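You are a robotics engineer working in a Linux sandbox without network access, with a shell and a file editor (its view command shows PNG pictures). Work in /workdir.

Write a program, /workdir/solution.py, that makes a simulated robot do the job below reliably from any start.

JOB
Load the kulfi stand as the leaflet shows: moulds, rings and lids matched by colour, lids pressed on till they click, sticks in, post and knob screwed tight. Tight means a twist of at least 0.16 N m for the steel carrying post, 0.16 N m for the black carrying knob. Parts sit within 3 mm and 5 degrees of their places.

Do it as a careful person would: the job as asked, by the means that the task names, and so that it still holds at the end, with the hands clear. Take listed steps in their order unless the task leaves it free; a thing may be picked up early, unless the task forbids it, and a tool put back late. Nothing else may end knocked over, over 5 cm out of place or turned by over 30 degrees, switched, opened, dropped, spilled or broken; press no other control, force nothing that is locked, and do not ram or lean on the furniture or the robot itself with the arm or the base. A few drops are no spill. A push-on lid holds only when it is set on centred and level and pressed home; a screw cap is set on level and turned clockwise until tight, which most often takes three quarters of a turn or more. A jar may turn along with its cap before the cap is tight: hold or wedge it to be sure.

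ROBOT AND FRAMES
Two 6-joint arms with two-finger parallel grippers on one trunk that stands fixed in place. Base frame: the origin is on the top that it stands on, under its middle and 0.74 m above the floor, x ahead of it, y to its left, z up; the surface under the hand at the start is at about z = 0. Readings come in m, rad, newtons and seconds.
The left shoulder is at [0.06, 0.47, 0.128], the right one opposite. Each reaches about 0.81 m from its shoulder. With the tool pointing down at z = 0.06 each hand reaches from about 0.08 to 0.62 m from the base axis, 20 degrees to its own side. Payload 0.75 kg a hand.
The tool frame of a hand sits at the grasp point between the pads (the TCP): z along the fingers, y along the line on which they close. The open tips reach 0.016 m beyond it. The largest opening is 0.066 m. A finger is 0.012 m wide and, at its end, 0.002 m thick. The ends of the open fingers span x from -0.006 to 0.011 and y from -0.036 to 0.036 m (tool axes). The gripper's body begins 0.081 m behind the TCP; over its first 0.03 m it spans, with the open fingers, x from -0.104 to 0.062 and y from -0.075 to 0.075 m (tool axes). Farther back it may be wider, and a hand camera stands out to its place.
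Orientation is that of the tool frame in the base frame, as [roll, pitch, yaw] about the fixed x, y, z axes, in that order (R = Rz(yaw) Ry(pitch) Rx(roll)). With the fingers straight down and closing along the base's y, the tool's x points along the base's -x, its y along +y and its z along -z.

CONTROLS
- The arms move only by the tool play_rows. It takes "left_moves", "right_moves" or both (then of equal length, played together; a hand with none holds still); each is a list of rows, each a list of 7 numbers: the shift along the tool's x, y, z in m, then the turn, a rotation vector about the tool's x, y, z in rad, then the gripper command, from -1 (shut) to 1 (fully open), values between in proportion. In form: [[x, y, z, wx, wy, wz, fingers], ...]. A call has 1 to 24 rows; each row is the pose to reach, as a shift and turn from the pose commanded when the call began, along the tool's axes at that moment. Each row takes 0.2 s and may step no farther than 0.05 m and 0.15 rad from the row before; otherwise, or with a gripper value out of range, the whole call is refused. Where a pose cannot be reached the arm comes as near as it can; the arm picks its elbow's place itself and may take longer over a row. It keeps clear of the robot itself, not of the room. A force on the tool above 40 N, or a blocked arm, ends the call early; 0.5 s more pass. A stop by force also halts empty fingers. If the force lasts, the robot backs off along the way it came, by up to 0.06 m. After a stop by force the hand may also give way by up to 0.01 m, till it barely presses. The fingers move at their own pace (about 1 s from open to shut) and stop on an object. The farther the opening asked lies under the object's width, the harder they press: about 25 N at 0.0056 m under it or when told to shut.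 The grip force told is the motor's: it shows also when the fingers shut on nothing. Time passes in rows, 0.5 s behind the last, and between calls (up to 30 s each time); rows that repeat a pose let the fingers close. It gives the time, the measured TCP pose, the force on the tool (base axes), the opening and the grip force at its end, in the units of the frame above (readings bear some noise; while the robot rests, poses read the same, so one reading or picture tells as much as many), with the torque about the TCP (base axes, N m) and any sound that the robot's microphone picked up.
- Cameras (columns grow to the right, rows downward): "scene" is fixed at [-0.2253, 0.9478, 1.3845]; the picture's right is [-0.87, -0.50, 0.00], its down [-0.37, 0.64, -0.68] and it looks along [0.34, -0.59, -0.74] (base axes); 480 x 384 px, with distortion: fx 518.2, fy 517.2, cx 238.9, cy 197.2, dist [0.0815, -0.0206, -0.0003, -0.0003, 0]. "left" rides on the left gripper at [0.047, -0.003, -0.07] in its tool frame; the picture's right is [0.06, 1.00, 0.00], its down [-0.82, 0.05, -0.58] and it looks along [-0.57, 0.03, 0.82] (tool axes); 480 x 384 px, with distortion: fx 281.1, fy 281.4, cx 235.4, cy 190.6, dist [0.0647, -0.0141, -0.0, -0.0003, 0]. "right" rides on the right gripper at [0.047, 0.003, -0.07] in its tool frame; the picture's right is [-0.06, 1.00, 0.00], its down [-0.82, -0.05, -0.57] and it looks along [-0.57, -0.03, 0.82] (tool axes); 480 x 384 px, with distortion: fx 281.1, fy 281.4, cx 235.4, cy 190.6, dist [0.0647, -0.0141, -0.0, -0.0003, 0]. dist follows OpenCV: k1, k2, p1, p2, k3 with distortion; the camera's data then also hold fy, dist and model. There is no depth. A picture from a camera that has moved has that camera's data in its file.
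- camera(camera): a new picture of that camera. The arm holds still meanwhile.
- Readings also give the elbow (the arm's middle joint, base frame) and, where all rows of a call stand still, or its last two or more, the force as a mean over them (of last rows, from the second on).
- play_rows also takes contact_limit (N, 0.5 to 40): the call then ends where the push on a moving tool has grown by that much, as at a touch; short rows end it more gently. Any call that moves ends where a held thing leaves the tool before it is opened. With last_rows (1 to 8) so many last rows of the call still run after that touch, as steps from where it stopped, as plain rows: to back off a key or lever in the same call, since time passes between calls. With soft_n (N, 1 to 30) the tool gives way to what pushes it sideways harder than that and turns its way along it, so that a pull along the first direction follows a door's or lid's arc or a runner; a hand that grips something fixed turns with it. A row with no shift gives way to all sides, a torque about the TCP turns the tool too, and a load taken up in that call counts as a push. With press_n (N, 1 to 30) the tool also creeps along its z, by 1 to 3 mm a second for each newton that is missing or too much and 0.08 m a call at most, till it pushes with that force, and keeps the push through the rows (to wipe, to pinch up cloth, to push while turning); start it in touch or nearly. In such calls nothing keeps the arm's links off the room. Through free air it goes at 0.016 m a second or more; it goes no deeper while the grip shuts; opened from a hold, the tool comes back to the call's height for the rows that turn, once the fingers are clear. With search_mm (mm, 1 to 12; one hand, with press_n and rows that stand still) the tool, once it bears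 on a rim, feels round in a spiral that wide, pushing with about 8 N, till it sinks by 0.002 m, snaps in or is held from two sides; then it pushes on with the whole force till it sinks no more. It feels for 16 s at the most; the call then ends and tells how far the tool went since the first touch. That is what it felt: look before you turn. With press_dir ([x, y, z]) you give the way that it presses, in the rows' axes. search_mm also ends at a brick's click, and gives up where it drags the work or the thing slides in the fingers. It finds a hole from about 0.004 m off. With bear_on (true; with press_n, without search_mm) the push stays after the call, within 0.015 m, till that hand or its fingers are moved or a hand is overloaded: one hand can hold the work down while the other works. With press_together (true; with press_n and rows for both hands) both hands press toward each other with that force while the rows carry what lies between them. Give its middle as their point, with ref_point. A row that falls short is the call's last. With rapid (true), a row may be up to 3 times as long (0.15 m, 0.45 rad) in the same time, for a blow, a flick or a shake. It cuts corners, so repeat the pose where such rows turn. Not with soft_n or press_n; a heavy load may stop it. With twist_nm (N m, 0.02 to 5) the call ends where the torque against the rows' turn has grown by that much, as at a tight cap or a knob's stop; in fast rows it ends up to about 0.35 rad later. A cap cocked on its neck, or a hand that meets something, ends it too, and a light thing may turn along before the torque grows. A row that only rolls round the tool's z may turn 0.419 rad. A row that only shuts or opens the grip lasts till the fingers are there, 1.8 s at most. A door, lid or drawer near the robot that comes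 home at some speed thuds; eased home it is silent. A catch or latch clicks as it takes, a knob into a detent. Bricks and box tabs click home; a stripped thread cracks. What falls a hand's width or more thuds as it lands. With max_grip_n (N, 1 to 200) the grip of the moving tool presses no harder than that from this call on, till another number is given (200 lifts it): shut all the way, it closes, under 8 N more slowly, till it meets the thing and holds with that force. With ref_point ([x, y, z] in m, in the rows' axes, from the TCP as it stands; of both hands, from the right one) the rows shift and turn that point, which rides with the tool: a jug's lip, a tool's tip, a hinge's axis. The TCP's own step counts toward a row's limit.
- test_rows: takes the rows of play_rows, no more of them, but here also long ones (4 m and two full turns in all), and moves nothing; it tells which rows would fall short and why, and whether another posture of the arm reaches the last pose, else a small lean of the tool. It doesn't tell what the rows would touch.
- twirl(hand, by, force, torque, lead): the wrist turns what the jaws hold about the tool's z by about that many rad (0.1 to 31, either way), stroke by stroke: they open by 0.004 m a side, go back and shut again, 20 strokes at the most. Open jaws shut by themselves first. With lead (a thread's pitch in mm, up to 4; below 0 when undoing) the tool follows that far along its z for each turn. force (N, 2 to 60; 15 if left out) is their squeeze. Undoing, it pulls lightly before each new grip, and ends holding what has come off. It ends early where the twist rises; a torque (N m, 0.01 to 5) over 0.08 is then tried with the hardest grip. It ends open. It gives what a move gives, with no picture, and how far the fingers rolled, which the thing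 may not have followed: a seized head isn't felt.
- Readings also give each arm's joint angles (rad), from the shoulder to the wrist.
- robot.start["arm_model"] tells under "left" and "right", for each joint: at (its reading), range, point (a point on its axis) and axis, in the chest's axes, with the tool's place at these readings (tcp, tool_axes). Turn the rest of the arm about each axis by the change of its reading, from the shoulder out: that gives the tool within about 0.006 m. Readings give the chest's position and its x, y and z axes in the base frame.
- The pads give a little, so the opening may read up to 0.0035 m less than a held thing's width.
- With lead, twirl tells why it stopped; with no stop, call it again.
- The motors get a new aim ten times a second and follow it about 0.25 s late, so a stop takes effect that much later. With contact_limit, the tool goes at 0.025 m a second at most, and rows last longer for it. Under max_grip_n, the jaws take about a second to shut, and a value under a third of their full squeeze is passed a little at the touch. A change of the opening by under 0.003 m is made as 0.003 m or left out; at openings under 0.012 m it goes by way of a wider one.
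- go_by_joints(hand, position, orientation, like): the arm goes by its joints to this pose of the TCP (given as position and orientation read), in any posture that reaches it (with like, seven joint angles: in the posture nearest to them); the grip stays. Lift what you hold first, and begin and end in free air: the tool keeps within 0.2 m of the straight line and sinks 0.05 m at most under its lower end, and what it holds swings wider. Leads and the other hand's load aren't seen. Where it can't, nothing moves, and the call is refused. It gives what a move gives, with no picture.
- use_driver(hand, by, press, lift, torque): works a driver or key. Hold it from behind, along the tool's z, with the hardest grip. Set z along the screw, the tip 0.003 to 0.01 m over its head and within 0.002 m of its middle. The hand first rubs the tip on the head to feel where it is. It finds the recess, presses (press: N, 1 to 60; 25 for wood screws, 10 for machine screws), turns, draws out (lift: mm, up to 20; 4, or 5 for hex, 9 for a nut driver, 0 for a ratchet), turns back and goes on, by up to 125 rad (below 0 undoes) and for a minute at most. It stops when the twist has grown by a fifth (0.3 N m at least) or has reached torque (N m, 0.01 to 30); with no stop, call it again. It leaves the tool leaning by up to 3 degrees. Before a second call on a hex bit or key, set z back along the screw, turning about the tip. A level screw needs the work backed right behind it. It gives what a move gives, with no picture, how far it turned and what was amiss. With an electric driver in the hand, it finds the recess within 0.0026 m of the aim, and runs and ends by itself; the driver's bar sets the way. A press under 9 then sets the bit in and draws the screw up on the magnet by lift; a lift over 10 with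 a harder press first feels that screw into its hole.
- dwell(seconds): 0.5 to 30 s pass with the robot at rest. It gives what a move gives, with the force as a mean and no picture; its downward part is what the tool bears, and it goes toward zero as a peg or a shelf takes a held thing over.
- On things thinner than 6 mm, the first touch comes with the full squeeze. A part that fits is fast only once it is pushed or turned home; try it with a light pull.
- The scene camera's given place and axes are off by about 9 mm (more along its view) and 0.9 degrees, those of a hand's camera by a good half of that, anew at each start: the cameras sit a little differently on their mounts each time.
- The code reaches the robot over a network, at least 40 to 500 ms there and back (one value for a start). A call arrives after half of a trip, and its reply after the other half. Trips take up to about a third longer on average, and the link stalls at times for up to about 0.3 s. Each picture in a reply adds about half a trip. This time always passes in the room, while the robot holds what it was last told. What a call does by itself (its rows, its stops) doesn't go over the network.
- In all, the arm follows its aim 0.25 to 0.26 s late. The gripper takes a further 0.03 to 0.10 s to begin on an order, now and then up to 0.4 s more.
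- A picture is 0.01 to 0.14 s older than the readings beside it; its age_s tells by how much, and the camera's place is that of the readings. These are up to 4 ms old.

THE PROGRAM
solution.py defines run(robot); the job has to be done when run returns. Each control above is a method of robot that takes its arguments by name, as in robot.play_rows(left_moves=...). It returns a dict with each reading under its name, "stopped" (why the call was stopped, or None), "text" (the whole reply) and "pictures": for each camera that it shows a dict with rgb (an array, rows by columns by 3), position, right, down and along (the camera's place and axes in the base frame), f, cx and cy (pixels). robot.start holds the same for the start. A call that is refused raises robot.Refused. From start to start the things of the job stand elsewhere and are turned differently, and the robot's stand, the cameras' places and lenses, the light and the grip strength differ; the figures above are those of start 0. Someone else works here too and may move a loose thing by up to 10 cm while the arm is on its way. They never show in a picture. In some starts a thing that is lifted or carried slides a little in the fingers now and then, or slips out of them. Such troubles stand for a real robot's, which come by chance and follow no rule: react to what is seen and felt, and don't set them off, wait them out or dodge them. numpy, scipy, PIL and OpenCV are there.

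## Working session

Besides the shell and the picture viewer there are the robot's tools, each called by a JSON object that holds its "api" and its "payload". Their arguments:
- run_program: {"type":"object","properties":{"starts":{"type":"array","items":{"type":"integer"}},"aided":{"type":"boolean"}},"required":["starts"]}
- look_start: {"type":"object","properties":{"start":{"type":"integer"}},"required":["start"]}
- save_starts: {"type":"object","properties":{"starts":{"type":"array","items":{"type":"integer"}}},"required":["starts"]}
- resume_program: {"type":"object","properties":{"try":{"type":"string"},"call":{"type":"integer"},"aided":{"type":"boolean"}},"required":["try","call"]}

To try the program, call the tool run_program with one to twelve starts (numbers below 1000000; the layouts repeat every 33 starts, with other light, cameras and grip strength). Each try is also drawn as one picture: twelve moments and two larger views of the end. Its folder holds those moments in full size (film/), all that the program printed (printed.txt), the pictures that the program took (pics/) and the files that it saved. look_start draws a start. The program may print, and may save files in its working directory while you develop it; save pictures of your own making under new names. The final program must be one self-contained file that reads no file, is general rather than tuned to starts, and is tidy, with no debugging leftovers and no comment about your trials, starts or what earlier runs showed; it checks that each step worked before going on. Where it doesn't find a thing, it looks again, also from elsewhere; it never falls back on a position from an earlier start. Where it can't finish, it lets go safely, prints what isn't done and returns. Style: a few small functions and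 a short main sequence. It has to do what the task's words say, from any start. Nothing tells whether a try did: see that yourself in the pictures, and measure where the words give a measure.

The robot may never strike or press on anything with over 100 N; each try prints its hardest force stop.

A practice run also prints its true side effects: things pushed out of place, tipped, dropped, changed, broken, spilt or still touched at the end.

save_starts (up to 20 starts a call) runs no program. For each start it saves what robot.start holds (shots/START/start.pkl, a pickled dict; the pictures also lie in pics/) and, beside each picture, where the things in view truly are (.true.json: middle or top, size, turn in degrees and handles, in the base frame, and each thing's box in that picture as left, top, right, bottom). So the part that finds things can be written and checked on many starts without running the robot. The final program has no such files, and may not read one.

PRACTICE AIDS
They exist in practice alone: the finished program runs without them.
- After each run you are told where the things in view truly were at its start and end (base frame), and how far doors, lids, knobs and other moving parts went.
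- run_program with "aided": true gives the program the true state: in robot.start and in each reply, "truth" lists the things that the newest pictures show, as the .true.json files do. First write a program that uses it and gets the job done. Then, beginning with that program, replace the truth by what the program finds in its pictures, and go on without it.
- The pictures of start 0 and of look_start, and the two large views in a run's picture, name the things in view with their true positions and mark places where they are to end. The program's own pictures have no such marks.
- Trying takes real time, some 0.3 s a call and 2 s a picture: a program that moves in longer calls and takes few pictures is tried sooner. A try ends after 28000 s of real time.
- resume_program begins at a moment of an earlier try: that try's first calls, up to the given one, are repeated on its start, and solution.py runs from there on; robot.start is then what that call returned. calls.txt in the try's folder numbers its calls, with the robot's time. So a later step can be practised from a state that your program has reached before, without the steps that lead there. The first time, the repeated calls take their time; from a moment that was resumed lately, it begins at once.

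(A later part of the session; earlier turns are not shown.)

```bash
cd /workdir && cat src/f_plan.py src/g_work.py src/h_carry.py
```

```text
# ---------------------------------------------------------------- room for the hand

PAD = np.array([0.003, 0.0, 0.008])  # the point between the pads that is set on a part's axis
BACK = pose((0, 0, -0.06))  # from a grasp to the look before it


def hand_points(opening):
    """Points on the fingers and on the gripper's body, in the tool frame."""
    share = np.linspace(0, 1, 12)[:, None, None]
    tip = np.array([(x, y, 0.016) for x in (-0.004, 0.009) for y in (0, 0.003)])
    root = np.array([(x, y, -0.081) for x in (-0.03, 0.035) for y in (0.004, 0.042)])
    finger = (tip + share * (root - tip)).reshape(-1, 3) + [0, opening / 2, 0]
    across = np.linspace(-0.075, 0.075, 13)
    body = [(x, y, -0.081) for x in np.linspace(-0.104, 0.062, 14) for y in across]
    flank = [(0.062, y, z) for z in (-0.096, -0.111) for y in across]
    camera = [(x, y, -0.066) for x in (0.04, 0.056) for y in (-0.012, 0, 0.012)]
    return np.vstack([finger, finger * [1, -1, 1], body, flank, camera])


def bulk(arm):
    """Points on the hand and on its load, in the tool frame."""
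    if arm.load is None:
        return hand_points(arm.opening)
    rim = arm.load.radius * heading(np.arange(8) * np.pi / 4)
    return np.vstack([hand_points(arm.load.width), apply(arm.held, np.vstack([rim, rim + arm.load.height * UP]))])


def clearance(points, obstacles):
    """The least distance from points to upright cylinders."""
    gap = cdist(points[:, :2], obstacles[:, :2]) - obstacles[:, 2]
    return float(np.maximum(gap, points[:, None, 2] - obstacles[:, 3]).min())


def hold(part, lean, across=PAD[0]):
    """The part's pose in the tool frame when it is gripped with that lean."""
    return inv(tool_pose(part.grip * UP, 0, lean) @ pose((-across, 0, -PAD[2])))


def facing(place, yaw):
    """The place turned about its own axis till its y axis lies across that yaw."""
    x, y, _ = heading(yaw + np.pi / 2) @ place[:3, :3]
    return place @ pose(turn=(0, 0, np.arctan2(-x, y)))


def holding(place, yaw, held):
    """The tool pose that has the held part at that place."""
    return facing(place, yaw) @ inv(held)


def stance(arm, place, held, obstacles, opening, rise, spare=0.01):
    """The best way to turn the hand for a part at that place and up to rise above it: its cost and yaw."""
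    best, points, turns = (np.inf, None), hand_points(opening), np.arange(-2.4, 2.5, 0.3)
    if lying(place):
        turns = wrap(np.arctan2(place[1, 2], place[0, 2]) - arm.bearing(place[:3, 3]) + np.array([0, np.pi]))
    for turn in sorted(turns, key=abs):
        if 0.3 * abs(turn) > best[0]:
            break
        yaw = arm.bearing(place[:3, 3]) + turn
        T = holding(place, yaw, held)
        poses = [T, shifted(T, rise * UP), T @ BACK]
        if max(arm.stretch(S) for S in poses) > REACH - spare or not all(map(arm.roomy, poses)):
            continue
        q = arm.solve(T)
        if q is None or any(arm.solve(S, q) is None for S in poses[1:]):
            continue
        swept = np.vstack([apply(T @ pose((0, 0, -back)), points) for back in (0, 0.02, 0.04, 0.06)])
        room = min(clearance(swept, obstacles), apply(T, points[96:])[:, 2].min() - 0.004)
        cost = 0.3 * abs(turn) + 2 * max(0, 0.3 - abs(q[4])) + 60 * max(0, 0.012 - room) + 600 * max(0, 0.003 - room)
        cost += 100 * max(0, max(map(arm.stretch, poses)) - REACH + 0.01)
        if cost < best[0] and room > -0.004:
            best = cost, yaw
    return best


def hover(arm, T, points, height):
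    """T raised till the points are that high, and tilted if the arm cannot reach it otherwise."""
    foot, axis = apply(T, points[apply(T, points)[:, 2].argmin()]), heading(arm.bearing(T[:3, 3]) - np.pi / 2)
    for cramped, tilt in itertools.product((False, True), sorted(np.arange(-0.8, 1.0, 0.06), key=abs)):
        S = pose(foot, tilt * axis) @ pose(-foot) @ T
        S = shifted(S, max(0.0, height - apply(S, points)[:, 2].min()) * UP)
        if arm.stretch(S) < REACH and (cramped or arm.roomy(S)) and arm.solve(S) is not None:
            return S
    raise OutOfReach(f"the {arm.name} arm cannot reach over there")


def crossing(arm, start, goal, points, height, splits=2):
    """A swing from joints to joints, bent upward where it would dip, and away from the mast."""
    path = arm.swing(goal, start)
    poses = [arm.forward(q + arm.errors[:6])[0] for q in path]
    close = min(clearance(apply(T, HAND_CORNERS), MAST[None]) for T in poses) < 0.015
    if splits and (close or min(apply(T, points)[:, 2].min() for T in poses) < height - 0.01):
        T = poses[len(poses) // 2]
        middle = arm.solve(hover(arm, shifted(T, close * 0.06 * unit(T[:3, 3] * [1, 1, 0])), points, height + 0.005))
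        return (crossing(arm, start, middle, points, height, splits - 1)
                + crossing(arm, middle, goal, points, height, splits - 1))
    return path


def travel(arm, T, height):
    """Goes to T by way of a height that clears everything."""
    points, path = bulk(arm), [arm.joints()]
    if apply(arm.tool(), points)[:, 2].min() < height - 0.01:
        path += arm.line(hover(arm, arm.tool(), points, height), 0.03) or []
    high = hover(arm, T, points, height)
    path += crossing(arm, path[-1], arm.solve(high), points, height)
    down = [] if np.allclose(high, T) else arm.line(T, 0.025, path[-1])
    arm.expect_free(arm.follow(None if down is None else path[1:] + down))


def overview(arm, point, height, ray=(-0.24, 0, 0.97), lean=0.0, turn=0.0, distance=0.16):
    """A pose from which the point shows along that ray, with the hand and its load above that height."""
    for change, share in itertools.product(sorted(np.arange(-0.7, 1.1, 0.07), key=abs), (1, 0.5, 0)):
        T = eye_on(arm, point, distance, turn * share, lean + change, ray=ray)
        back = -T[:3, :3] @ ray
        T = shifted(T, back * max(0.0, height - apply(T, bulk(arm))[:, 2].min()) / max(back[2], 0.1))
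        if arm.stretch(T) < REACH - 0.005 and arm.roomy(T) and arm.solve(T) is not None:
            return T
    raise OutOfReach(f"the {arm.name} arm cannot look there")


# ---------------------------------------------------------------- the table and what stands on it

SWEEPS = ((0.17, (1.8, 1.1, 0.45, -0.15)),  # where each arm looks: distance and bearings from its shoulder
          (0.36, (0.0, 0.6, 1.2, 1.7)),
          (0.54, (1.35, 0.85, 0.35)))
ON_ITS_SIDE = pose(turn=(0, 1.458, 0)) @ pose(-0.045 * UP)  # a fallen mould, from the point of its axis 18 mm up


class Table:
    """The stand, the parts, and where they were last seen."""

    def __init__(self, arms):
        self.left, self.right = self.arms = arms
        self.stand = Stand(None)
        self.moulds = [Mould(colour, self.stand) for colour in COLOURS]
        self.lids = [Lid(mould) for mould in self.moulds]
        self.sticks = [Stick(lid) for lid in self.lids]
        self.post = Post(self.stand)
        self.knob = Knob(self.post)
        self.parts = [*self.moulds, *self.lids, *self.sticks, self.post, self.knob]
        self.blocks, self.bare, self.busy = np.zeros((0, 4)), None, self.left

    def obstacles(self, *but):
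        """Upright cylinders (x, y, radius, top) round everything but these things."""
        things = [np.insert(thing.point(thing.height), 2, thing.radius)
                  for thing in (self.stand, *self.parts) if thing.pose is not None and thing not in but]
        feet = [(*arm.shoulder[:2], radius, top) for arm in self.arms for radius, top in ((0.1, 0.025), (0.065, 0.16))]
        return np.vstack([MAST, (0, 0, 0.055, 0.06), feet, self.blocks, things])

    def safe_height(self):
        return max([0.125] + [part.point(part.height)[2] for part in self.parts if part.pose is not None]) + 0.025

    def go(self, arm, T):
        """Takes that hand to T, once the other is out of the way."""
        if self.busy is not arm:
            travel(self.busy, parked(self.busy), self.safe_height())
        self.busy = arm
        travel(arm, T, self.safe_height())

    def look(self, arm):
        return self.place_things(arm.look())

    def place_things(self, view):
        arm = view.arm
        things = [(thing, view.tool @ arm.held if thing is arm.load else thing.pose)
                  for thing in (self.stand, *self.parts)]
        view.things = [(thing, T) for thing, T in things if T is not None]
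        return view

    def survey(self, shift=0.0):
        """Looks over the whole table and notes where the loose parts, the wooden blocks and free room are."""
        views = []
        for arm, (radius, bearings) in itertools.product(self.arms[::-1], SWEEPS):
            for bearing in bearings:
                spot = arm.shoulder * [1, 1, 0] + radius * heading(-arm.side * (bearing + shift))
                with contextlib.suppress(OutOfReach):
                    self.go(arm, overview(arm, spot, self.safe_height(), lean=(radius - 0.45) * 0.9, distance=0.38))
                    views.append(arm.look())
        self.take_stock(views)
        return views

    def take_stock(self, views):
        loose = [part for part in self.parts if not part.done]
        sticks = [part for part in loose if isinstance(part, Stick)]
        for group in [[part] for part in loose if part not in sticks] + [sticks] * bool(sticks):
            places = [place for place, _ in likely_places(group[0], views)
                      if norm(place - self.stand.point(0)) > self.stand.radius]
            for part, place in itertools.zip_longest(group, places[:len(group)]):
                part.found = None if place is None else pose(place + part.rest * UP)
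        self.blocks = np.array([(x, y, 0.01, 0.032) for x, y, _ in painted(views, "wood", 0.028, 0)]).reshape(-1, 4)
        taken = [part.point(0) * [1, 1, 0] for part in loose if part.found is not None]
        self.bare = np.vstack([painted(views, "table", 0, 0.04), *taken])

    def find_fallen(self, mould, views):
        """Notes where a mould lies on its side, if it does."""
        patch = painted(views, mould.colour, 0.018, 0)
        for thing in (self.stand, self.lids[self.moulds.index(mould)]):
            patch = patch if thing.pose is None else patch[norm(patch - thing.point(0.018)) > thing.radius + 0.01]
        if len(patch) > 8:
            middle, fits = patch[cdist(patch, patch).sum(axis=1).argmin()], []
            views = sorted(views, key=lambda view: -unit(middle - view.camera[:3, 3]) @ view.camera[:3, 2])[:3]
            for yaw in np.arange(12) * np.pi / 6:
                start = pose(middle, (0, 0, yaw)) @ ON_ITS_SIDE
                fits.append(Fit(views, mould.shape, start, np.array([0, 0.01, 0.01, 0.3, 0, 0]), (12, 8, 5, 3), 0.05))
            fit = max(fits, key=lambda fit: fit.score)
            if fit.share > 0.4 and fit.count > 40:
                mould.found = fit.pose

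    def free_spots(self, part):
        """Some places, well apart, where the part can stand; first those that both arms reach with ease."""
        spots, obstacles, chosen = self.bare[self.bare[:, 0] > 0.1], self.obstacles(part), []
        room = np.array([clearance(spot[None], obstacles) for spot in spots])
        far = sum(np.maximum(norm(spots[:, :2] - arm.shoulder[:2]) - 0.5, 0) for arm in self.arms)
        for index in np.argsort(far - 0.5 * np.minimum(room, 0.09)):
            wanted = len(chosen) < 8 and room[index] > part.radius + 0.03
            if wanted and all(norm(spots[index] - spot) > 0.06 for spot in chosen):
                chosen.append(spots[index])
        return [pose(spot) for spot in chosen]

    def see_stand(self, views):
        """Brings the stand's pose up to date; tells whether it shows about where it was."""
        stand, loaded = self.stand, [part for part in self.moulds + self.lids if part.done]
        shape = stand.shape + [Cone(c.paints, c.z0, c.r0, c.z1, c.r1, at=apply(inv(stand.pose), part.point(0)))
                               for part in loaded for c in part.shape if not c.hole]
        level = facing(pose(stand.point(0) * [1, 1, 0]), np.arctan2(stand.pose[1, 0], stand.pose[0, 0]))
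        play, fits = np.array([0.004, 0.004, 0.0003, 0.001, 0.001, 0.03]), []
        for shift in (np.zeros(3), *0.007 * heading(np.arange(6) * np.pi / 3)):
            fits.append(Fit(views, shape, shifted(level, shift), play, (10, 6, 4), own=[stand, *loaded]))
            if fits[0].share > 0.4 and norm(fits[0].change[:3]) < 0.0025:
                break
        fit = max(fits, key=lambda fit: fit.score)
        if fit.count > 14 and fit.share > 0.33:
            stand.found = fit.pose
        return stand.found is fit.pose or stand.just_found and fit.score > -8

    def refind_stand(self, arm):
        """Looks for the stand from high above, by the topmost thing of each colour."""
        heights = [max([RING_TOP] + [part.point(part.height)[2] for part in pair if part.done]) - 0.004
                   for pair in zip(self.moulds, self.lids)]
        before, self.stand.just_found = self.stand.found, False
        for ray in ((-0.24, 0, 0.97), (-0.26, 0.45, 0.86), (-0.26, -0.45, 0.86)):
            self.go(arm, overview(arm, apply(before, 0.08 * UP), self.safe_height(), ray, distance=0.34))
            view = self.look(arm)
            rough = spot_stand(view, before[:2, 3], 0.14, heights, np.array([0.015, 0.015, 1e-5, 1e-5, 1e-5, 0.1]))
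            self.stand.found = before if rough is None else rough
            self.place_things(view)
            if self.see_stand([view]):
                self.stand.just_found = True
                return
        self.stand.found = before
        raise Trouble("the stand is nowhere to be seen")

    def check_stand(self, views):
        if not self.see_stand(views):
            self.refind_stand(views[0].arm)
            raise Trouble("the stand has been moved")


def painted(views, paint, height, margin):
    """Points of the table over which, at that height and for a margin around, the paint shows."""
    grid = floor_grid(*WORK_AREA, height)[::4, ::4]
    hits, shown = (sum(sample(image(view), view.project(grid)) for view in views)
                   for image in (lambda view: view.mask(paint), lambda view: view.clear))
    size = 2 * int(margin / (4 * CELL)) + 1
    return grid[cv2.erode((hits > 0.5 * shown + 0.2).astype(np.uint8), np.ones((size, size))) > 0]


# ---------------------------------------------------------------- taking and carrying

PAST_LOAD = (-0.13, 0, 0.99)  # the line of sight that passes a held part (tool axes)
NUDGES = [(0, 0)] * 2 + [(size, sixths * np.pi / 3)  # how the aim shifts after each miss
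                         for size in (1, 1.8) for sixths in (0, 3, 1, 4, 2, 5)]
SLIDES = np.array([(-3, 0, 0), (3, 0, 0), (0, 0, 5), (0, 0, -6),  # where a part may have got to in the fingers
                   (0, 0, -12), (-3, 0, 4), (3, 0, -8), (0, 0, -20)]) * 1e-3
DETOUR = 1.0  # what setting a part down on its way costs, beside the awkwardness of the holds
Move = collections.namedtuple("Move", "cost arm held yaw spot")


def measure(part, views, start, shift=0.004, tilt=0.0):
    """The part's pose near start, or None if it does not show there."""
    shape = part.done and part.mounted_shape or part.shape
    fit = Fit(views, shape, start, np.array([shift, shift, 0.003, tilt, tilt, 0]), (12, 8, 5, 3, 2), part.grip, [part])
    return fit.pose if fit.share > 0.35 and fit.count > 12 else None


def gripping(arm, part):
    return -0.006 < arm.value("width") - part.width < 0.003


def check_grip(arm, view):
    """Measures how the load sits in the fingers now; gives how far its foot has shifted."""
    part, before, fit = arm.load, arm.held, None
    if not arm.laden():
        raise Trouble("it has left the fingers")
    play = np.array([0.004, 0.002, 0.004, 0.015, part.sway, 0])
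    for start in [before, arm.taken] + [before @ pose(slide) for slide in SLIDES]:
        trial = Fit([view], part.body, view.tool @ start, play, (9, 6, 4, 3, 2), part.grip, [part])
        if fit is None or trial.score > fit.score + 4:
            fit = trial
        if fit.share > 0.85:
            break
    if fit.share > 0.35:
        arm.held = inv(view.tool) @ fit.pose
        view.things = [(thing, fit.pose if thing is part else T) for thing, T in view.things]
    return norm(arm.held[:3, 3] - before[:3, 3])


def leaving(table, arm, part, held, spot, spare=0.01):
    """Cost and yaw for leaving the part at a spot or, with none, at its place."""
    opening = part.width + 0.01
    if spot is None:
        return stance(arm, part.place, held, table.obstacles(part, part.host), opening, part.entry + 0.025, spare)
    return stance(arm, spot, held, table.obstacles(part), opening, 0.045, spare)


def plan(table, part, start, spot=None):
    """The arm and the hold that best suit taking the part at start and leaving it at a spot or its place."""
    best = Move(np.inf, None, None, None, None)
    for lean, arm in itertools.product(sorted(np.arange(-6, 21) * 0.05, key=part.awkwardness), table.arms):
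        held, cost = hold(part, lean), part.awkwardness(lean)
        if cost < best.cost and norm(start[:3, 3] - arm.shoulder) < REACH + arm.hand_length:
            cost += leaving(table, arm, part, held, spot)[0]
            if cost < best.cost:
                more, yaw = stance(arm, start, held, table.obstacles(part), min(WIDEST, part.width + 0.02), part.depth)
                best = min(best, Move(cost + more, arm, held, yaw, spot), key=lambda move: move.cost)
    return best


def route(table, part):
    """The part's best next move: to its place, or to a free spot from which either hand takes it anew."""
    best = plan(table, part, part.pose)
    for spot in table.free_spots(part) if part.stands and best.cost > DETOUR else ():
        cost = DETOUR + plan(table, part, spot).cost
        if cost < best.cost:
            move = plan(table, part, part.pose, spot)
            best = min(best, move._replace(cost=move.cost + cost), key=lambda move: move.cost)
    return best


def take(table, arm, part, held, yaw, views):
    """Looks at the part once more from close by, grips it and lifts it."""
    table.go(arm, holding(part.pose, yaw, held) @ BACK)
    seen = measure(part, views + [table.look(arm)], part.pose, 0.004, part.wobble)
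    if seen is None:
        raise Trouble("it has been moved")
    part.found, T = seen, holding(seen, yaw, held)
    arm.move(T @ pose((0, 0, -0.025)))
    arm.settle(T @ pose((0, 0, -0.025)), PAD, 0.002)
    if part.height < 0.03 and measure(part, [table.look(arm)], seen) is None:
        raise Trouble("it has been moved")
    arm.move(T, 0.007)
    arm.settle(T, PAD, 0.0014)
    arm.set_fingers(0)
    held = inv(arm.tool()) @ facing(seen, yaw)
    if not gripping(arm, part):
        let_go(arm, part)
        raise Trouble("the fingers missed it")
    arm.load = part
    arm.held = arm.taken = shifted(held, -apply(held, part.grip * UP) * [0, 1, 0])
    arm.move(shifted(arm.tool(), part.depth * UP), 0.012)
    if arm.value("finger_force") < 10 or not gripping(arm, part):
        arm.play([arm.aim] * 5, touching=True)
        check_grip(arm, table.look(arm))


def draw_back(arm):
    arm.move(hover(arm, arm.tool() @ BACK, bulk(arm), 0), 0.015)


def let_go(arm, part):
    """Opens the fingers and draws them back."""
    arm.ease()
    arm.set_fingers(max(part.width + 0.01, arm.value("width") + 0.008))
    arm.load = None
    draw_back(arm)


def leaving_yaw(table, arm, spot=None):
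    _, yaw = leaving(table, arm, arm.load, arm.held, spot, -0.003)
    if yaw is None:
        raise OutOfReach("its place is out of reach")
    return yaw


def spare_spot(table, arm):
    """The handiest place to leave the load: a free spot, or where it came from."""
    spots = table.free_spots(arm.load) * arm.load.stands + [arm.load.found]
    return min(spots, key=lambda spot: leaving(table, arm, arm.load, arm.held, spot, -0.003)[0])


def set_down(table, arm, spot):
    """Stands the load on that spot."""
    part, yaw = arm.load, leaving_yaw(table, arm, spot)
    table.go(arm, shifted(holding(spot, yaw, arm.held), 0.045 * UP))
    check_grip(arm, table.look(arm))
    T = holding(spot, yaw, arm.held)
    arm.settle(shifted(T, 0.045 * UP), arm.held[:3, 3], 0.001)
    arm.move(shifted(T, 0.008 * UP), 0.008, touching=True)
    arm.sink(shifted(T, -0.002 * UP), arm.held[:3, 3])
    part.found, part.rest = shifted(spot, above(arm, T) * [1, 1, 0]), spot[2, 3]
    let_go(arm, part)


def choose_stick(table, stick):
    """Sticks are all alike: takes the one that is handiest for this lid."""
    def cost(other):
        stick.found, other.found = other.found, stick.found
        value = plan(table, stick, stick.found).cost
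        stick.found, other.found = other.found, stick.found
        return value

    best = min((other for other in table.sticks if other.found is not None and not other.done), key=cost, default=stick)
    stick.found, best.found = best.found, stick.found


def fetch(table, part):
    """Looks at the part where it was last seen and picks it up; if it is not there, looks for it."""
    table.stand.just_found = False
    for turn, shift in ((0, None), (0, 0.0), (0.9, None), (0, 0.25), (-0.9, -0.2)):
        if shift is not None:
            table.survey(shift)
        if isinstance(part, Stick):
            choose_stick(table, part)
        if part.pose is None:
            continue
        cost, arm, held, yaw, part.stop = route(table, part)
        if arm is None:
            continue
        arm.opening = min(WIDEST, part.width + 0.02)
        table.go(arm, overview(arm, part.point(part.grip), table.safe_height(), turn=turn))
        view = table.look(arm)
        seen = measure(part, [view], part.pose, 0.01, part.wobble)
        if seen is not None:
            part.found = seen
            return take(table, arm, part, held, yaw, [view] * bool(part.wobble))
    raise Trouble("it is nowhere to be seen within reach")


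def find_place(table, part, views):
    """The part's place, measured on what it goes onto."""
    host = None if part.host is table.stand else measure(part.host, views, part.host.pose)
    if host is None:
        table.check_stand(views)
        return part.place
    return shifted(part.place, (host[:3, 3] - part.host.point(0)) * [1, 1, 0])


def bring(table, arm):
    """Carries the load to just above its place, measuring both; gives the tool pose that has it in place."""
    part = arm.load
    yaw, lean = leaving_yaw(table, arm), np.arcsin(arm.held[2, 0])
    mouth = apply(part.place, part.entry * UP)
    table.go(arm, overview(arm, mouth, table.safe_height(), PAST_LOAD, lean, yaw - arm.bearing(mouth)))
    first = table.look(arm)
    check_grip(arm, first)
    if isinstance(part, Knob):
        table.check_stand([first])
    place = find_place(table, part, [first])
    for _ in range(3):
        T = shifted(holding(place, yaw, arm.held), part.entry * UP)
        arm.move(arm.over(T, 0.025))
        arm.move(arm.over(T, 0.011), 0.006)
        view = table.look(arm)
        if check_grip(arm, view) < 0.003:
            break
    size, turn = NUDGES[part.misses % len(NUDGES)]
    place = shifted(find_place(table, part, [first, view]), size * part.leeway * heading(yaw + turn))
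    T = holding(place, yaw, arm.held)
    arm.settle(shifted(T, part.entry * UP), arm.held[:3, 3], 0.0006, ahead=True)
    return T


def above(arm, T):
    """How far the load's foot is from where T has it."""
    return apply(arm.tool(), arm.held[:3, 3]) - apply(T, arm.held[:3, 3])
```

```bash
cd /workdir && cat src/a_head.py src/e_parts.py src/i_put.py src/m_main.py
```

```text
"""Load the kulfi stand: moulds, lids, sticks, post and knob.

Both arms first calibrate their joints and hand cameras on the stand's six rings. Every part is then found by
fitting its outline in the hand pictures, measured again in the fingers, put in its place and checked there.
"""
import collections
import contextlib
import copy
import itertools

import cv2
import numpy as np
from scipy.optimize import least_squares
from scipy.spatial.distance import cdist
from scipy.spatial.transform import Rotation

UP = np.array([0.0, 0.0, 1.0])
COLOURS = ("red", "yellow", "green", "blue", "orange", "purple")  # anticlockwise round the stand


class Trouble(Exception):
    """A step did not work."""


class OutOfReach(Trouble):
    """An arm cannot get where a step needs it."""


class Missed(Trouble):
    """A part landed beside the hole or stud that it was meant for."""


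# ---------------------------------------------------------------- poses (4 x 4 matrices)

def pose(position=(0, 0, 0), turn=(0, 0, 0)):
    T = np.eye(4)
    T[:3, :3] = cv2.Rodrigues(np.asarray(turn, float))[0]
    T[:3, 3] = position
    return T


def twist(x):
    return pose(x[:3], x[3:6])


def untwist(T):
    return np.r_[T[:3, 3], Rotation.from_matrix(T[:3, :3]).as_rotvec()]


def inv(T):
    return np.linalg.inv(T)


def apply(T, points):
    return np.asarray(points) @ T[:3, :3].T + T[:3, 3]


def shifted(T, by):
    return pose(by) @ T


def norm(v):
    return np.linalg.norm(v, axis=-1)


def unit(v):
    return v / np.maximum(norm(v), 1e-12)[..., None]


def heading(angle):
    return np.stack([np.cos(angle), np.sin(angle), np.zeros_like(angle)], axis=-1)


def wrap(angle):
    return (angle + np.pi) % (2 * np.pi) - np.pi


def tool_pose(position, yaw, lean=0.0, roll=0.0):
    """Fingers down, the camera looking toward yaw, the fingers leaning that way by lean."""
    return pose(position, (0, 0, yaw)) @ pose(turn=(0, -lean, 0)) @ pose(turn=(roll, 0, 0)) @ np.diag([-1.0, 1, -1, 1])



# ---------------------------------------------------------------- the parts and how to find them

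PITCH = 0.00125 / (2 * np.pi)  # m per rad
WORK_AREA = (0.25, 0), (0.39, 0.63)  # middle and half sizes


def lathed(paints, *profile):
    """The cones of a round thing, from its heights and radii in mm."""
    profile = np.array(profile) * 1e-3
    return [Cone(paints, *a, *b) for a, b in zip(profile, profile[1:])]


def lying(place):
    return place is not None and place[2, 2] < 0.5


class Part:
    """A round part; its frame is at the middle of its foot.

    grip: the height at which it is held. depth: how far it is lifted to come free. entry: how high above its place
    it meets what it goes onto. probes: each a height, two radii, paints, and whether they show there.
    """

    usual_lean, easy_lean = 0.2, 0.4  # rad that the fingers best lean on it, and up to which the camera sees well
    wobble, sway = 0.0, 0.06  # rad that it may tilt where it stands, and in the fingers
    stands, rest = True, 0.0  # whether it can stand on the bare table, and how high its foot lies at the start
    leeway = 0.0018  # about how far it may be off and still go in
    held_shape = mounted_shape = None

    def __init__(self, name, host=None, seat=(0, 0, 0)):
        self.name, self.host, self.seat = name, host, pose(seat)
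        self.found, self.stop, self.done = None, None, False  # stop: a spot to set it down on first
        self.tries, self.misses = 0, 0

    @property
    def pose(self):
        return self.host.pose @ self.seat if self.done else self.found

    @property
    def place(self):
        return self.host.pose @ self.seat

    @property
    def body(self):
        return self.held_shape or self.shape

    def awkwardness(self, lean):
        return 1.5 * abs(lean - self.usual_lean) + 8 * max(0, lean - self.easy_lean) + 2 * max(0, -lean)

    def point(self, height):
        return apply(self.pose, height * UP)


class Stand(Part):
    height, radius, shape = 0.05, 0.098, RINGS[::2]
    just_found = False  # if so, a view that shows next to nothing of it raises no doubt

    def __init__(self, found):
        super().__init__("stand")
        self.found = found


class Mould(Part):
    height, radius, grip, width, depth, entry = 0.095, 0.0215, 0.077, 0.0415, 0.05, 0.039
    rest = 0.003

    def __init__(self, colour, stand):
        super().__init__(colour + " mould", stand, RING_PLACES[colour] + 0.0085 * UP)
        self.colour, paints = colour, (colour,)
        self.shape = lathed(paints, (0, 13), (72, 21.15), (95, 21.05))
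        self.shape.append(Cone(paints, 0.0867, 0.0197, 0.095, 0.0195, hole=True))
        self.probes = [(0.091, 0.006, 0.013, ("kulfi",), True), (0.098, 0.018, 0.0225, paints, True),
                       (0.055, 0, 0.013, (colour, "kulfi"), True)]

    @property
    def wobble(self):
        return 0.05 * lying(self.found)


class Lid(Part):
    height, radius, grip, width, depth, entry = 0.014, 0.0245, 0.011, 0.049, 0.02, 0.008
    sway = 0.015

    def __init__(self, mould):
        super().__init__(mould.colour + " lid", mould, 0.0867 * UP)
        self.colour, paints = mould.colour, (mould.colour,)
        self.shape = lathed(paints, (0, 24.2), (14, 24.5))
        self.probes = [(0.01, 0.014, 0.022, paints, True), (0.012, 0.007, 0.014, paints, True),
                       (0.01, 0.03, 0.036, paints, False)]


class Stick(Part):
    height, radius, grip, width, depth, entry = 0.089, 0.0075, 0.071, 0.0128, 0.035, 0.052
    wobble, sway, stands, rest = 0.03, 0.02, False, 0.0065

    def __init__(self, lid):
        super().__init__(lid.colour + " mould's stick", lid, -0.038 * UP)
        shaft = [(0, 0.4), (3.3, 2.7), (51.6, 2.7)]
        handle = [(51.7, 7.6), (54, 7.6), (54.1, 6.6), (85.1, 6.6), (89, 4.5)]
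        self.shape = lathed(("dull",), *shaft, *handle) + lathed(None, (-1, 12), (28, 12))
        self.held_shape = lathed(ANY, *shaft, *handle)
        self.probes = [(0.091, 0, 0.004, ("white",), True), (0.065, 0, 0.004, ("white",), True),
                       (0.078, 0.018, 0.024, ("white",), False), (0.026, 0.012, 0.024, ("wood",), True)]


class Screwed(Part):
    """A part that goes down a thread of that length."""

    usual_lean, leeway, thread = 0.0, 0.001, 0.0
    turned, stalls = 0.0, 0  # rad it has been turned; strokes in a row that got stiff
    torque, tight = 0.0, False

    @property
    def on_thread(self):
        return shifted(self.place, max(0.0, self.thread - self.turned * PITCH) * UP)


class Post(Screwed):
    height, radius, grip, width, depth, entry = 0.119, 0.0135, 0.094, 0.026, 0.025, 0.0156
    easy_lean, rest, thread = 0.27, 0.0045, 0.005

    def __init__(self, stand):
        super().__init__("post", stand, 0.055 * UP)
        self.shape = lathed(("steel",), (104.5, 13.2), (105, 13.2))
        self.mounted_shape = lathed((), (104.5, 13.2), (105, 13.2)) + lathed(None, (106, 4), (119, 4))
        self.held_shape = (lathed(("dull",), (104.5, 13.2), (105, 13.2)) + lathed((), (18.7, 12), (18.9, 12))
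                           + lathed((), (24.2, 6.8), (24.4, 6.8)) + lathed(None, (106, 4), (119, 4))
                           + lathed(None, (25.5, 6.6), (50, 6.6), (86, 6.6), (86.1, 13.2), (103, 13.2)))

    @property
    def probes(self):
        ground = "wood" if self.rest else "table"
        return [(0.111, 0, 0.011, ("steel",), True), (0.111, 0.019, 0.025, ("steel",), False),
                (0.026, 0.015, 0.03, (ground,), True), (0.026, 0.056, 0.065, ("wood",), False)]


class Knob(Screwed):
    height, radius, grip, width, depth, entry = 0.024, 0.017, 0.011, 0.0335, 0.02, 0.014
    sway, thread = 0.01, 0.0077

    def __init__(self, post):
        super().__init__("knob", post, 0.1054 * UP)
        self.shape = lathed(ANY, (0, 16.9), (21.6, 16.9), (23.6, 15))
        self.probes = [(0.018, 0, 0.015, ("black", "grey"), True), (0.015, 0.026, 0.033, ("table", "wood"), True),
                       (0.015, 0.024, 0.03, ("black", "grey"), False)]


def likely_places(part, views):
    """The places where the views best match the part's probes, with their scores, best first."""
    floor, total, seen = floor_grid(*WORK_AREA, 0), 0, 0
    for view in views:
        match, shown = 1, 1
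        for height, inner, outer, paints, wanted in part.probes:
            pixels = view.project(floor + height * UP)
            share = cv2.filter2D(sample(view.mask(*paints), pixels), -1, band(inner, outer))
            match, shown = match * (share if wanted else 1 - share), shown * sample(view.clear, pixels)
        weight = cv2.erode(shown, np.ones((9, 9))) * norm(floor - view.camera[:3, 3]) ** -4
        total, seen = total + weight * match, seen + weight
    score = (total / (seen + 8)).astype(np.float32)
    peaks = (score == cv2.dilate(score, np.ones((15, 15)))) & (score > 0.02)
    order = np.argsort(-score[peaks])
    return list(zip(floor[peaks][order], score[peaks][order]))


# ---------------------------------------------------------------- putting the parts in place

def back_off(arm):
    arm.load.misses += 1
    arm.ease()
    arm.move(shifted(arm.tool(), 0.02 * UP), 0.008)
    raise Missed("it did not go in")


def enter(arm, T, below):
    """Lowers the load till its foot is less than that far above its place; lifts it again if it lands on a rim."""
    for extra in (0.003, 0.0045):
        arm.sink(shifted(T, (below - extra) * UP), arm.held[:3, 3])
        if above(arm, T)[2] < below:
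            return
    back_off(arm)


def release(arm, part, T):
    part.found = shifted(part.place, (apply(T, arm.held[:3, 3]) - part.place[:3, 3]) * [1, 1, 0])
    let_go(arm, part)


def confirm(table, arm, part):
    """Looks whether a part sits where it was let go, from other sides too if need be; then it is done."""
    place = part.found
    for turn in (None, 0, 0.9):
        if turn is not None:
            table.go(arm, overview(arm, part.point(part.grip), table.safe_height(), turn=turn))
        seen = measure(part, [table.look(arm)], place, 0.004, 0.01)
        if seen is not None:
            part.found, part.done = seen, norm((seen - place)[:3, 3] * [0.5, 0.5, 1]) < 0.003
        if part.done:
            return
    raise Trouble("it does not sit in its place")


def seat_mould(table, arm, mould, T):
    arm.move(shifted(T, 0.008 * UP), 0.008, touching=True)
    enter(arm, T, 0.004)
    table.check_stand([table.look(arm)])
    release(arm, mould, T)
    confirm(table, arm, mould)


def press_till_click(arm, force, floor):
    """Presses harder by up to that force, till a click is heard or the hand is down to floor."""
    for _ in range(round(force / 2.5)):
        if "snap" in arm.sounds or arm.tool()[2, 3] < floor or arm.press(2.5):
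            break
    return "snap" in arm.sounds


def press_from_above(table, arm, lid, T):
    """Presses a lid that lies loose on its mould home with the fingertips."""
    seen = measure(lid, [table.look(arm)], lid.found, 0.004, 0.05)
    if seen is None or norm((seen - lid.found)[:3, 3]) > 0.005:
        raise Trouble("it lies askew")
    tip = np.array([0.003 + 0.005 * np.clip(T[2, 0] / -0.1, -1, 1), 0, 0.016])
    T = shifted(T, apply(seen, lid.height * UP) - apply(T, tip))
    arm.opening = 0.026
    arm.move(arm.over(T, 0.015), 0.01)
    arm.settle(T, tip, 0.001, ahead=True)
    arm.sink(T, tip)
    lid.done = press_till_click(arm, 25, T[2, 3] - 0.012)
    arm.ease()
    draw_back(arm)
    if not lid.done:
        raise Trouble("it did not click")


def press_lid(table, arm, lid, T):
    arm.sounds = ""
    enter(arm, T, 0.0052)
    lid.done = press_till_click(arm, 20, T[2, 3] - 0.003)
    release(arm, lid, T)
    if not lid.done:
        press_from_above(table, arm, lid, T)


def insert_stick(table, arm, stick, T):
    enter(arm, T, stick.entry - 0.008)
    T = shifted(T, (stick.place[:3, 3] - apply(T, arm.held[:3, 3])) * [1, 1, 0])
    arm.move(shifted(T, 0.005 * UP), 0.006, touching=True)
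    arm.settle(shifted(T, 0.004 * UP), apply(arm.held, 0.045 * UP), 0.0015)
    release(arm, stick, T)
    confirm(table, arm, stick)


def set_on_thread(table, arm, part, T):
    enter(arm, T, part.entry - 0.003)
    arm.sink(shifted(T, (part.thread - 0.0015) * UP), arm.held[:3, 3])
    part.done = True
    let_go(arm, part)


def load(table, part, put):
    """Brings one part to its place; where that fails time after time, by way of a fresh grip."""
    part.tries += 1
    if part.tries % 5 == 0 and part.stands and table.busy.laden():
        part.stop = spare_spot(table, table.busy)
    for _ in range(4):
        if part.done:
            return
        if not table.busy.laden():
            table.busy.load = None
            fetch(table, part)
        if part.stop is None:
            put(table, table.busy, part, bring(table, table.busy))
        else:
            set_down(table, table.busy, part.stop)
    if not part.done:
        raise Trouble("no hold takes it to its place")


# ---------------------------------------------------------------- screwing

TIGHT = 0.16  # N m


def yaw_of(arm):
    across = arm.tool()[:3, 1]
    return np.arctan2(-across[0], across[1])


def arc(arm, part, held, yaw, drop=0.0):
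    """Joints that turn the hand about the part's axis to that yaw, sinking by drop."""
    middle = arm.bearing(part.place[:3, 3])
    start, path = middle + wrap(yaw_of(arm) - middle), [arm.joints()]
    if held[2, 2] < -0.9999:
        return [path[0] + share * (start - yaw) * arm.clockwise for share in paces(abs(yaw - start) / 0.13)]
    first = pose(apply(arm.tool(), held[:3, 3]))
    for share in paces(abs(yaw - start) / 0.09):
        T = holding(shifted(first, -share * drop * UP), start + share * (yaw - start), held)
        path.append(arm.solve(T, path[-1]))
        if path[-1] is None:
            return None
    return path[1:]


def turning_hold(part, lean):
    return hold(part, lean, PAD[0] if lean else 0.001)


def stroke_for(arm, part):
    """The least lean that lets the arm turn the part a good way: lean, and the yaws from start to end of a stroke."""
    for lean in np.arange(0, 0.9, 0.05):
        held, middle = turning_hold(part, lean), arm.bearing(part.place[:3, 3])
        for half in np.arange(2.7 if lean == 0 else 1.2, 0.75, -0.1):
            ends = [shifted(holding(part.on_thread, middle + turn, held), 0.001 * UP) for turn in (half, -half)]
            if all(arm.stretch(T) < REACH and arm.solve(T) is not None for T in ends):
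                return lean, np.array([middle + half, middle - half])
    return np.inf, None


def grip_in_place(table, arm, part, held, yaw):
    """Closes the fingers on a part that sits on its thread."""
    table.check_stand([table.look(arm)])
    T = holding(part.on_thread, yaw, held)
    arm.move(T, 0.007)
    arm.settle(T, PAD, 0.0008)
    arm.ease()
    arm.set_fingers(0)
    if not gripping(arm, part):
        raise Trouble("the fingers missed it")


def loosen_grip(arm, part):
    arm.ease()
    arm.set_fingers(part.width + 0.02)


def stroke(table, arm, part, held, yaws):
    """Grips the part and turns it from the first yaw to the last; tells whether it got stiff on the way."""
    arm.follow(arc(arm, part, held, yaws[0]))
    grip_in_place(table, arm, part, held, yaws[0])
    before = apply(arm.tool(), held[:3, 3])
    stiff = arm.follow(arc(arm, part, held, yaws[1], np.ptp(yaws) * PITCH), touching=True, twist_nm=0.12)
    part.turned += wrap(yaws.mean() - yaw_of(arm)) + np.ptp(yaws) / 2
    table.stand.found = shifted(table.stand.found, (apply(arm.tool(), held[:3, 3]) - before) * [0.7, 0.7, 0])
    loosen_grip(arm, part)
    return bool(stiff)


def tighten(table, arm, part, held, yaw):
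    """Takes a fresh grip and turns on in small steps; gives the greatest twist, less the joint's own friction."""
    arm.move(holding(part.on_thread, yaw, held), 0.01)
    arm.play([arm.aim + 0.04 * arm.clockwise])
    idle, best = arm.twist_felt(), 0.0
    grip_in_place(table, arm, part, held, yaw - 0.04)
    for _ in range(12):
        if best < 1.4 * TIGHT and gripping(arm, part):
            arm.play([arm.aim + 0.025 * arm.clockwise], touching=True)
            best = max(best, arm.twist_felt() - idle)
    loosen_grip(arm, part)
    return best


def screw_tight(table, part):
    """Turns the part down stroke by stroke, with the arm that has to lean less, till the twist is what is asked."""
    (lean, yaws), arm = min(((stroke_for(arm, part), arm) for arm in table.arms), key=lambda choice: choice[0][0])
    if yaws is None:
        raise Trouble("it is out of reach")
    held, arm.opening = turning_hold(part, lean), part.width + 0.02
    top = apply(part.on_thread, part.height * UP)[2]
    table.go(arm, hover(arm, holding(part.on_thread, yaws.mean(), held), bulk(arm), top + 0.01))
    table.check_stand([table.look(arm)])
    arm.move(holding(part.on_thread, yaws.mean(), held), 0.01)
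    try:
        for _ in range(int((part.thread / PITCH + 12 - part.turned) / np.ptp(yaws)) + 6 - part.stalls):
            part.stalls = part.stalls + 1 if stroke(table, arm, part, held, yaws) else 0
            if part.stalls > (0 if part.turned > part.thread / PITCH - 4 else 1):
                part.torque = tighten(table, arm, part, hold(part, lean), yaws.mean())
                part.tight = part.torque > TIGHT * max(1.3 - 0.05 * part.stalls, 1.05)
            if part.tight or part.stalls > 5:
                break
    finally:
        let_go(arm, part)
    if not part.tight:
        raise Trouble("it does not get tight")


# ---------------------------------------------------------------- the job

def insist(name, step, *arguments):
    """Does a step; starts it over from what then shows whenever it does not work, up to a limit."""
    patience = 7.0
    while True:
        try:
            return step(*arguments)
        except Trouble as trouble:
            patience -= 0.25 if isinstance(trouble, Missed) else 1
            if patience <= 0:
                raise Trouble(f"{name}: {trouble}") from trouble


def load_stand(table):
    insist("stand", calibrate, table)
    insist("table", table.survey)
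    for group, put, arm in ((table.moulds, seat_mould, table.left), (table.lids, press_lid, table.right),
                            (table.sticks, insert_stick, table.right)):
        for part in sorted(group, key=lambda part: -norm(part.place[:3, 3] - arm.shoulder)):
            insist(part.name, load, table, part, put)
    for part in (table.post, table.knob):
        insist(part.name, load, table, part, set_on_thread)
        insist(part.name, screw_tight, table, part)


def clear_hands(table):
    """Puts back whatever is still held and takes the hands away."""
    arm = table.busy
    with contextlib.suppress(Trouble):
        if arm.laden():
            set_down(table, arm, spare_spot(table, arm))
    with contextlib.suppress(Trouble):
        table.go(arm, parked(arm))


def run(robot):
    table = Table([Arm(robot, name) for name in ("left", "right")])
    try:
        load_stand(table)
        print(f"Done. Twist on the post: {table.post.torque:.2f} N m, on the knob: {table.knob.torque:.2f} N m.")
    except Trouble as trouble:
        print(f"Giving up ({trouble}).")
        print("Not in place:", ", ".join(part.name for part in table.parts if not part.done) or "nothing")
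        print("Not tight:", ", ".join(part.name for part in (table.post, table.knob) if not part.tight))
    clear_hands(table)
```

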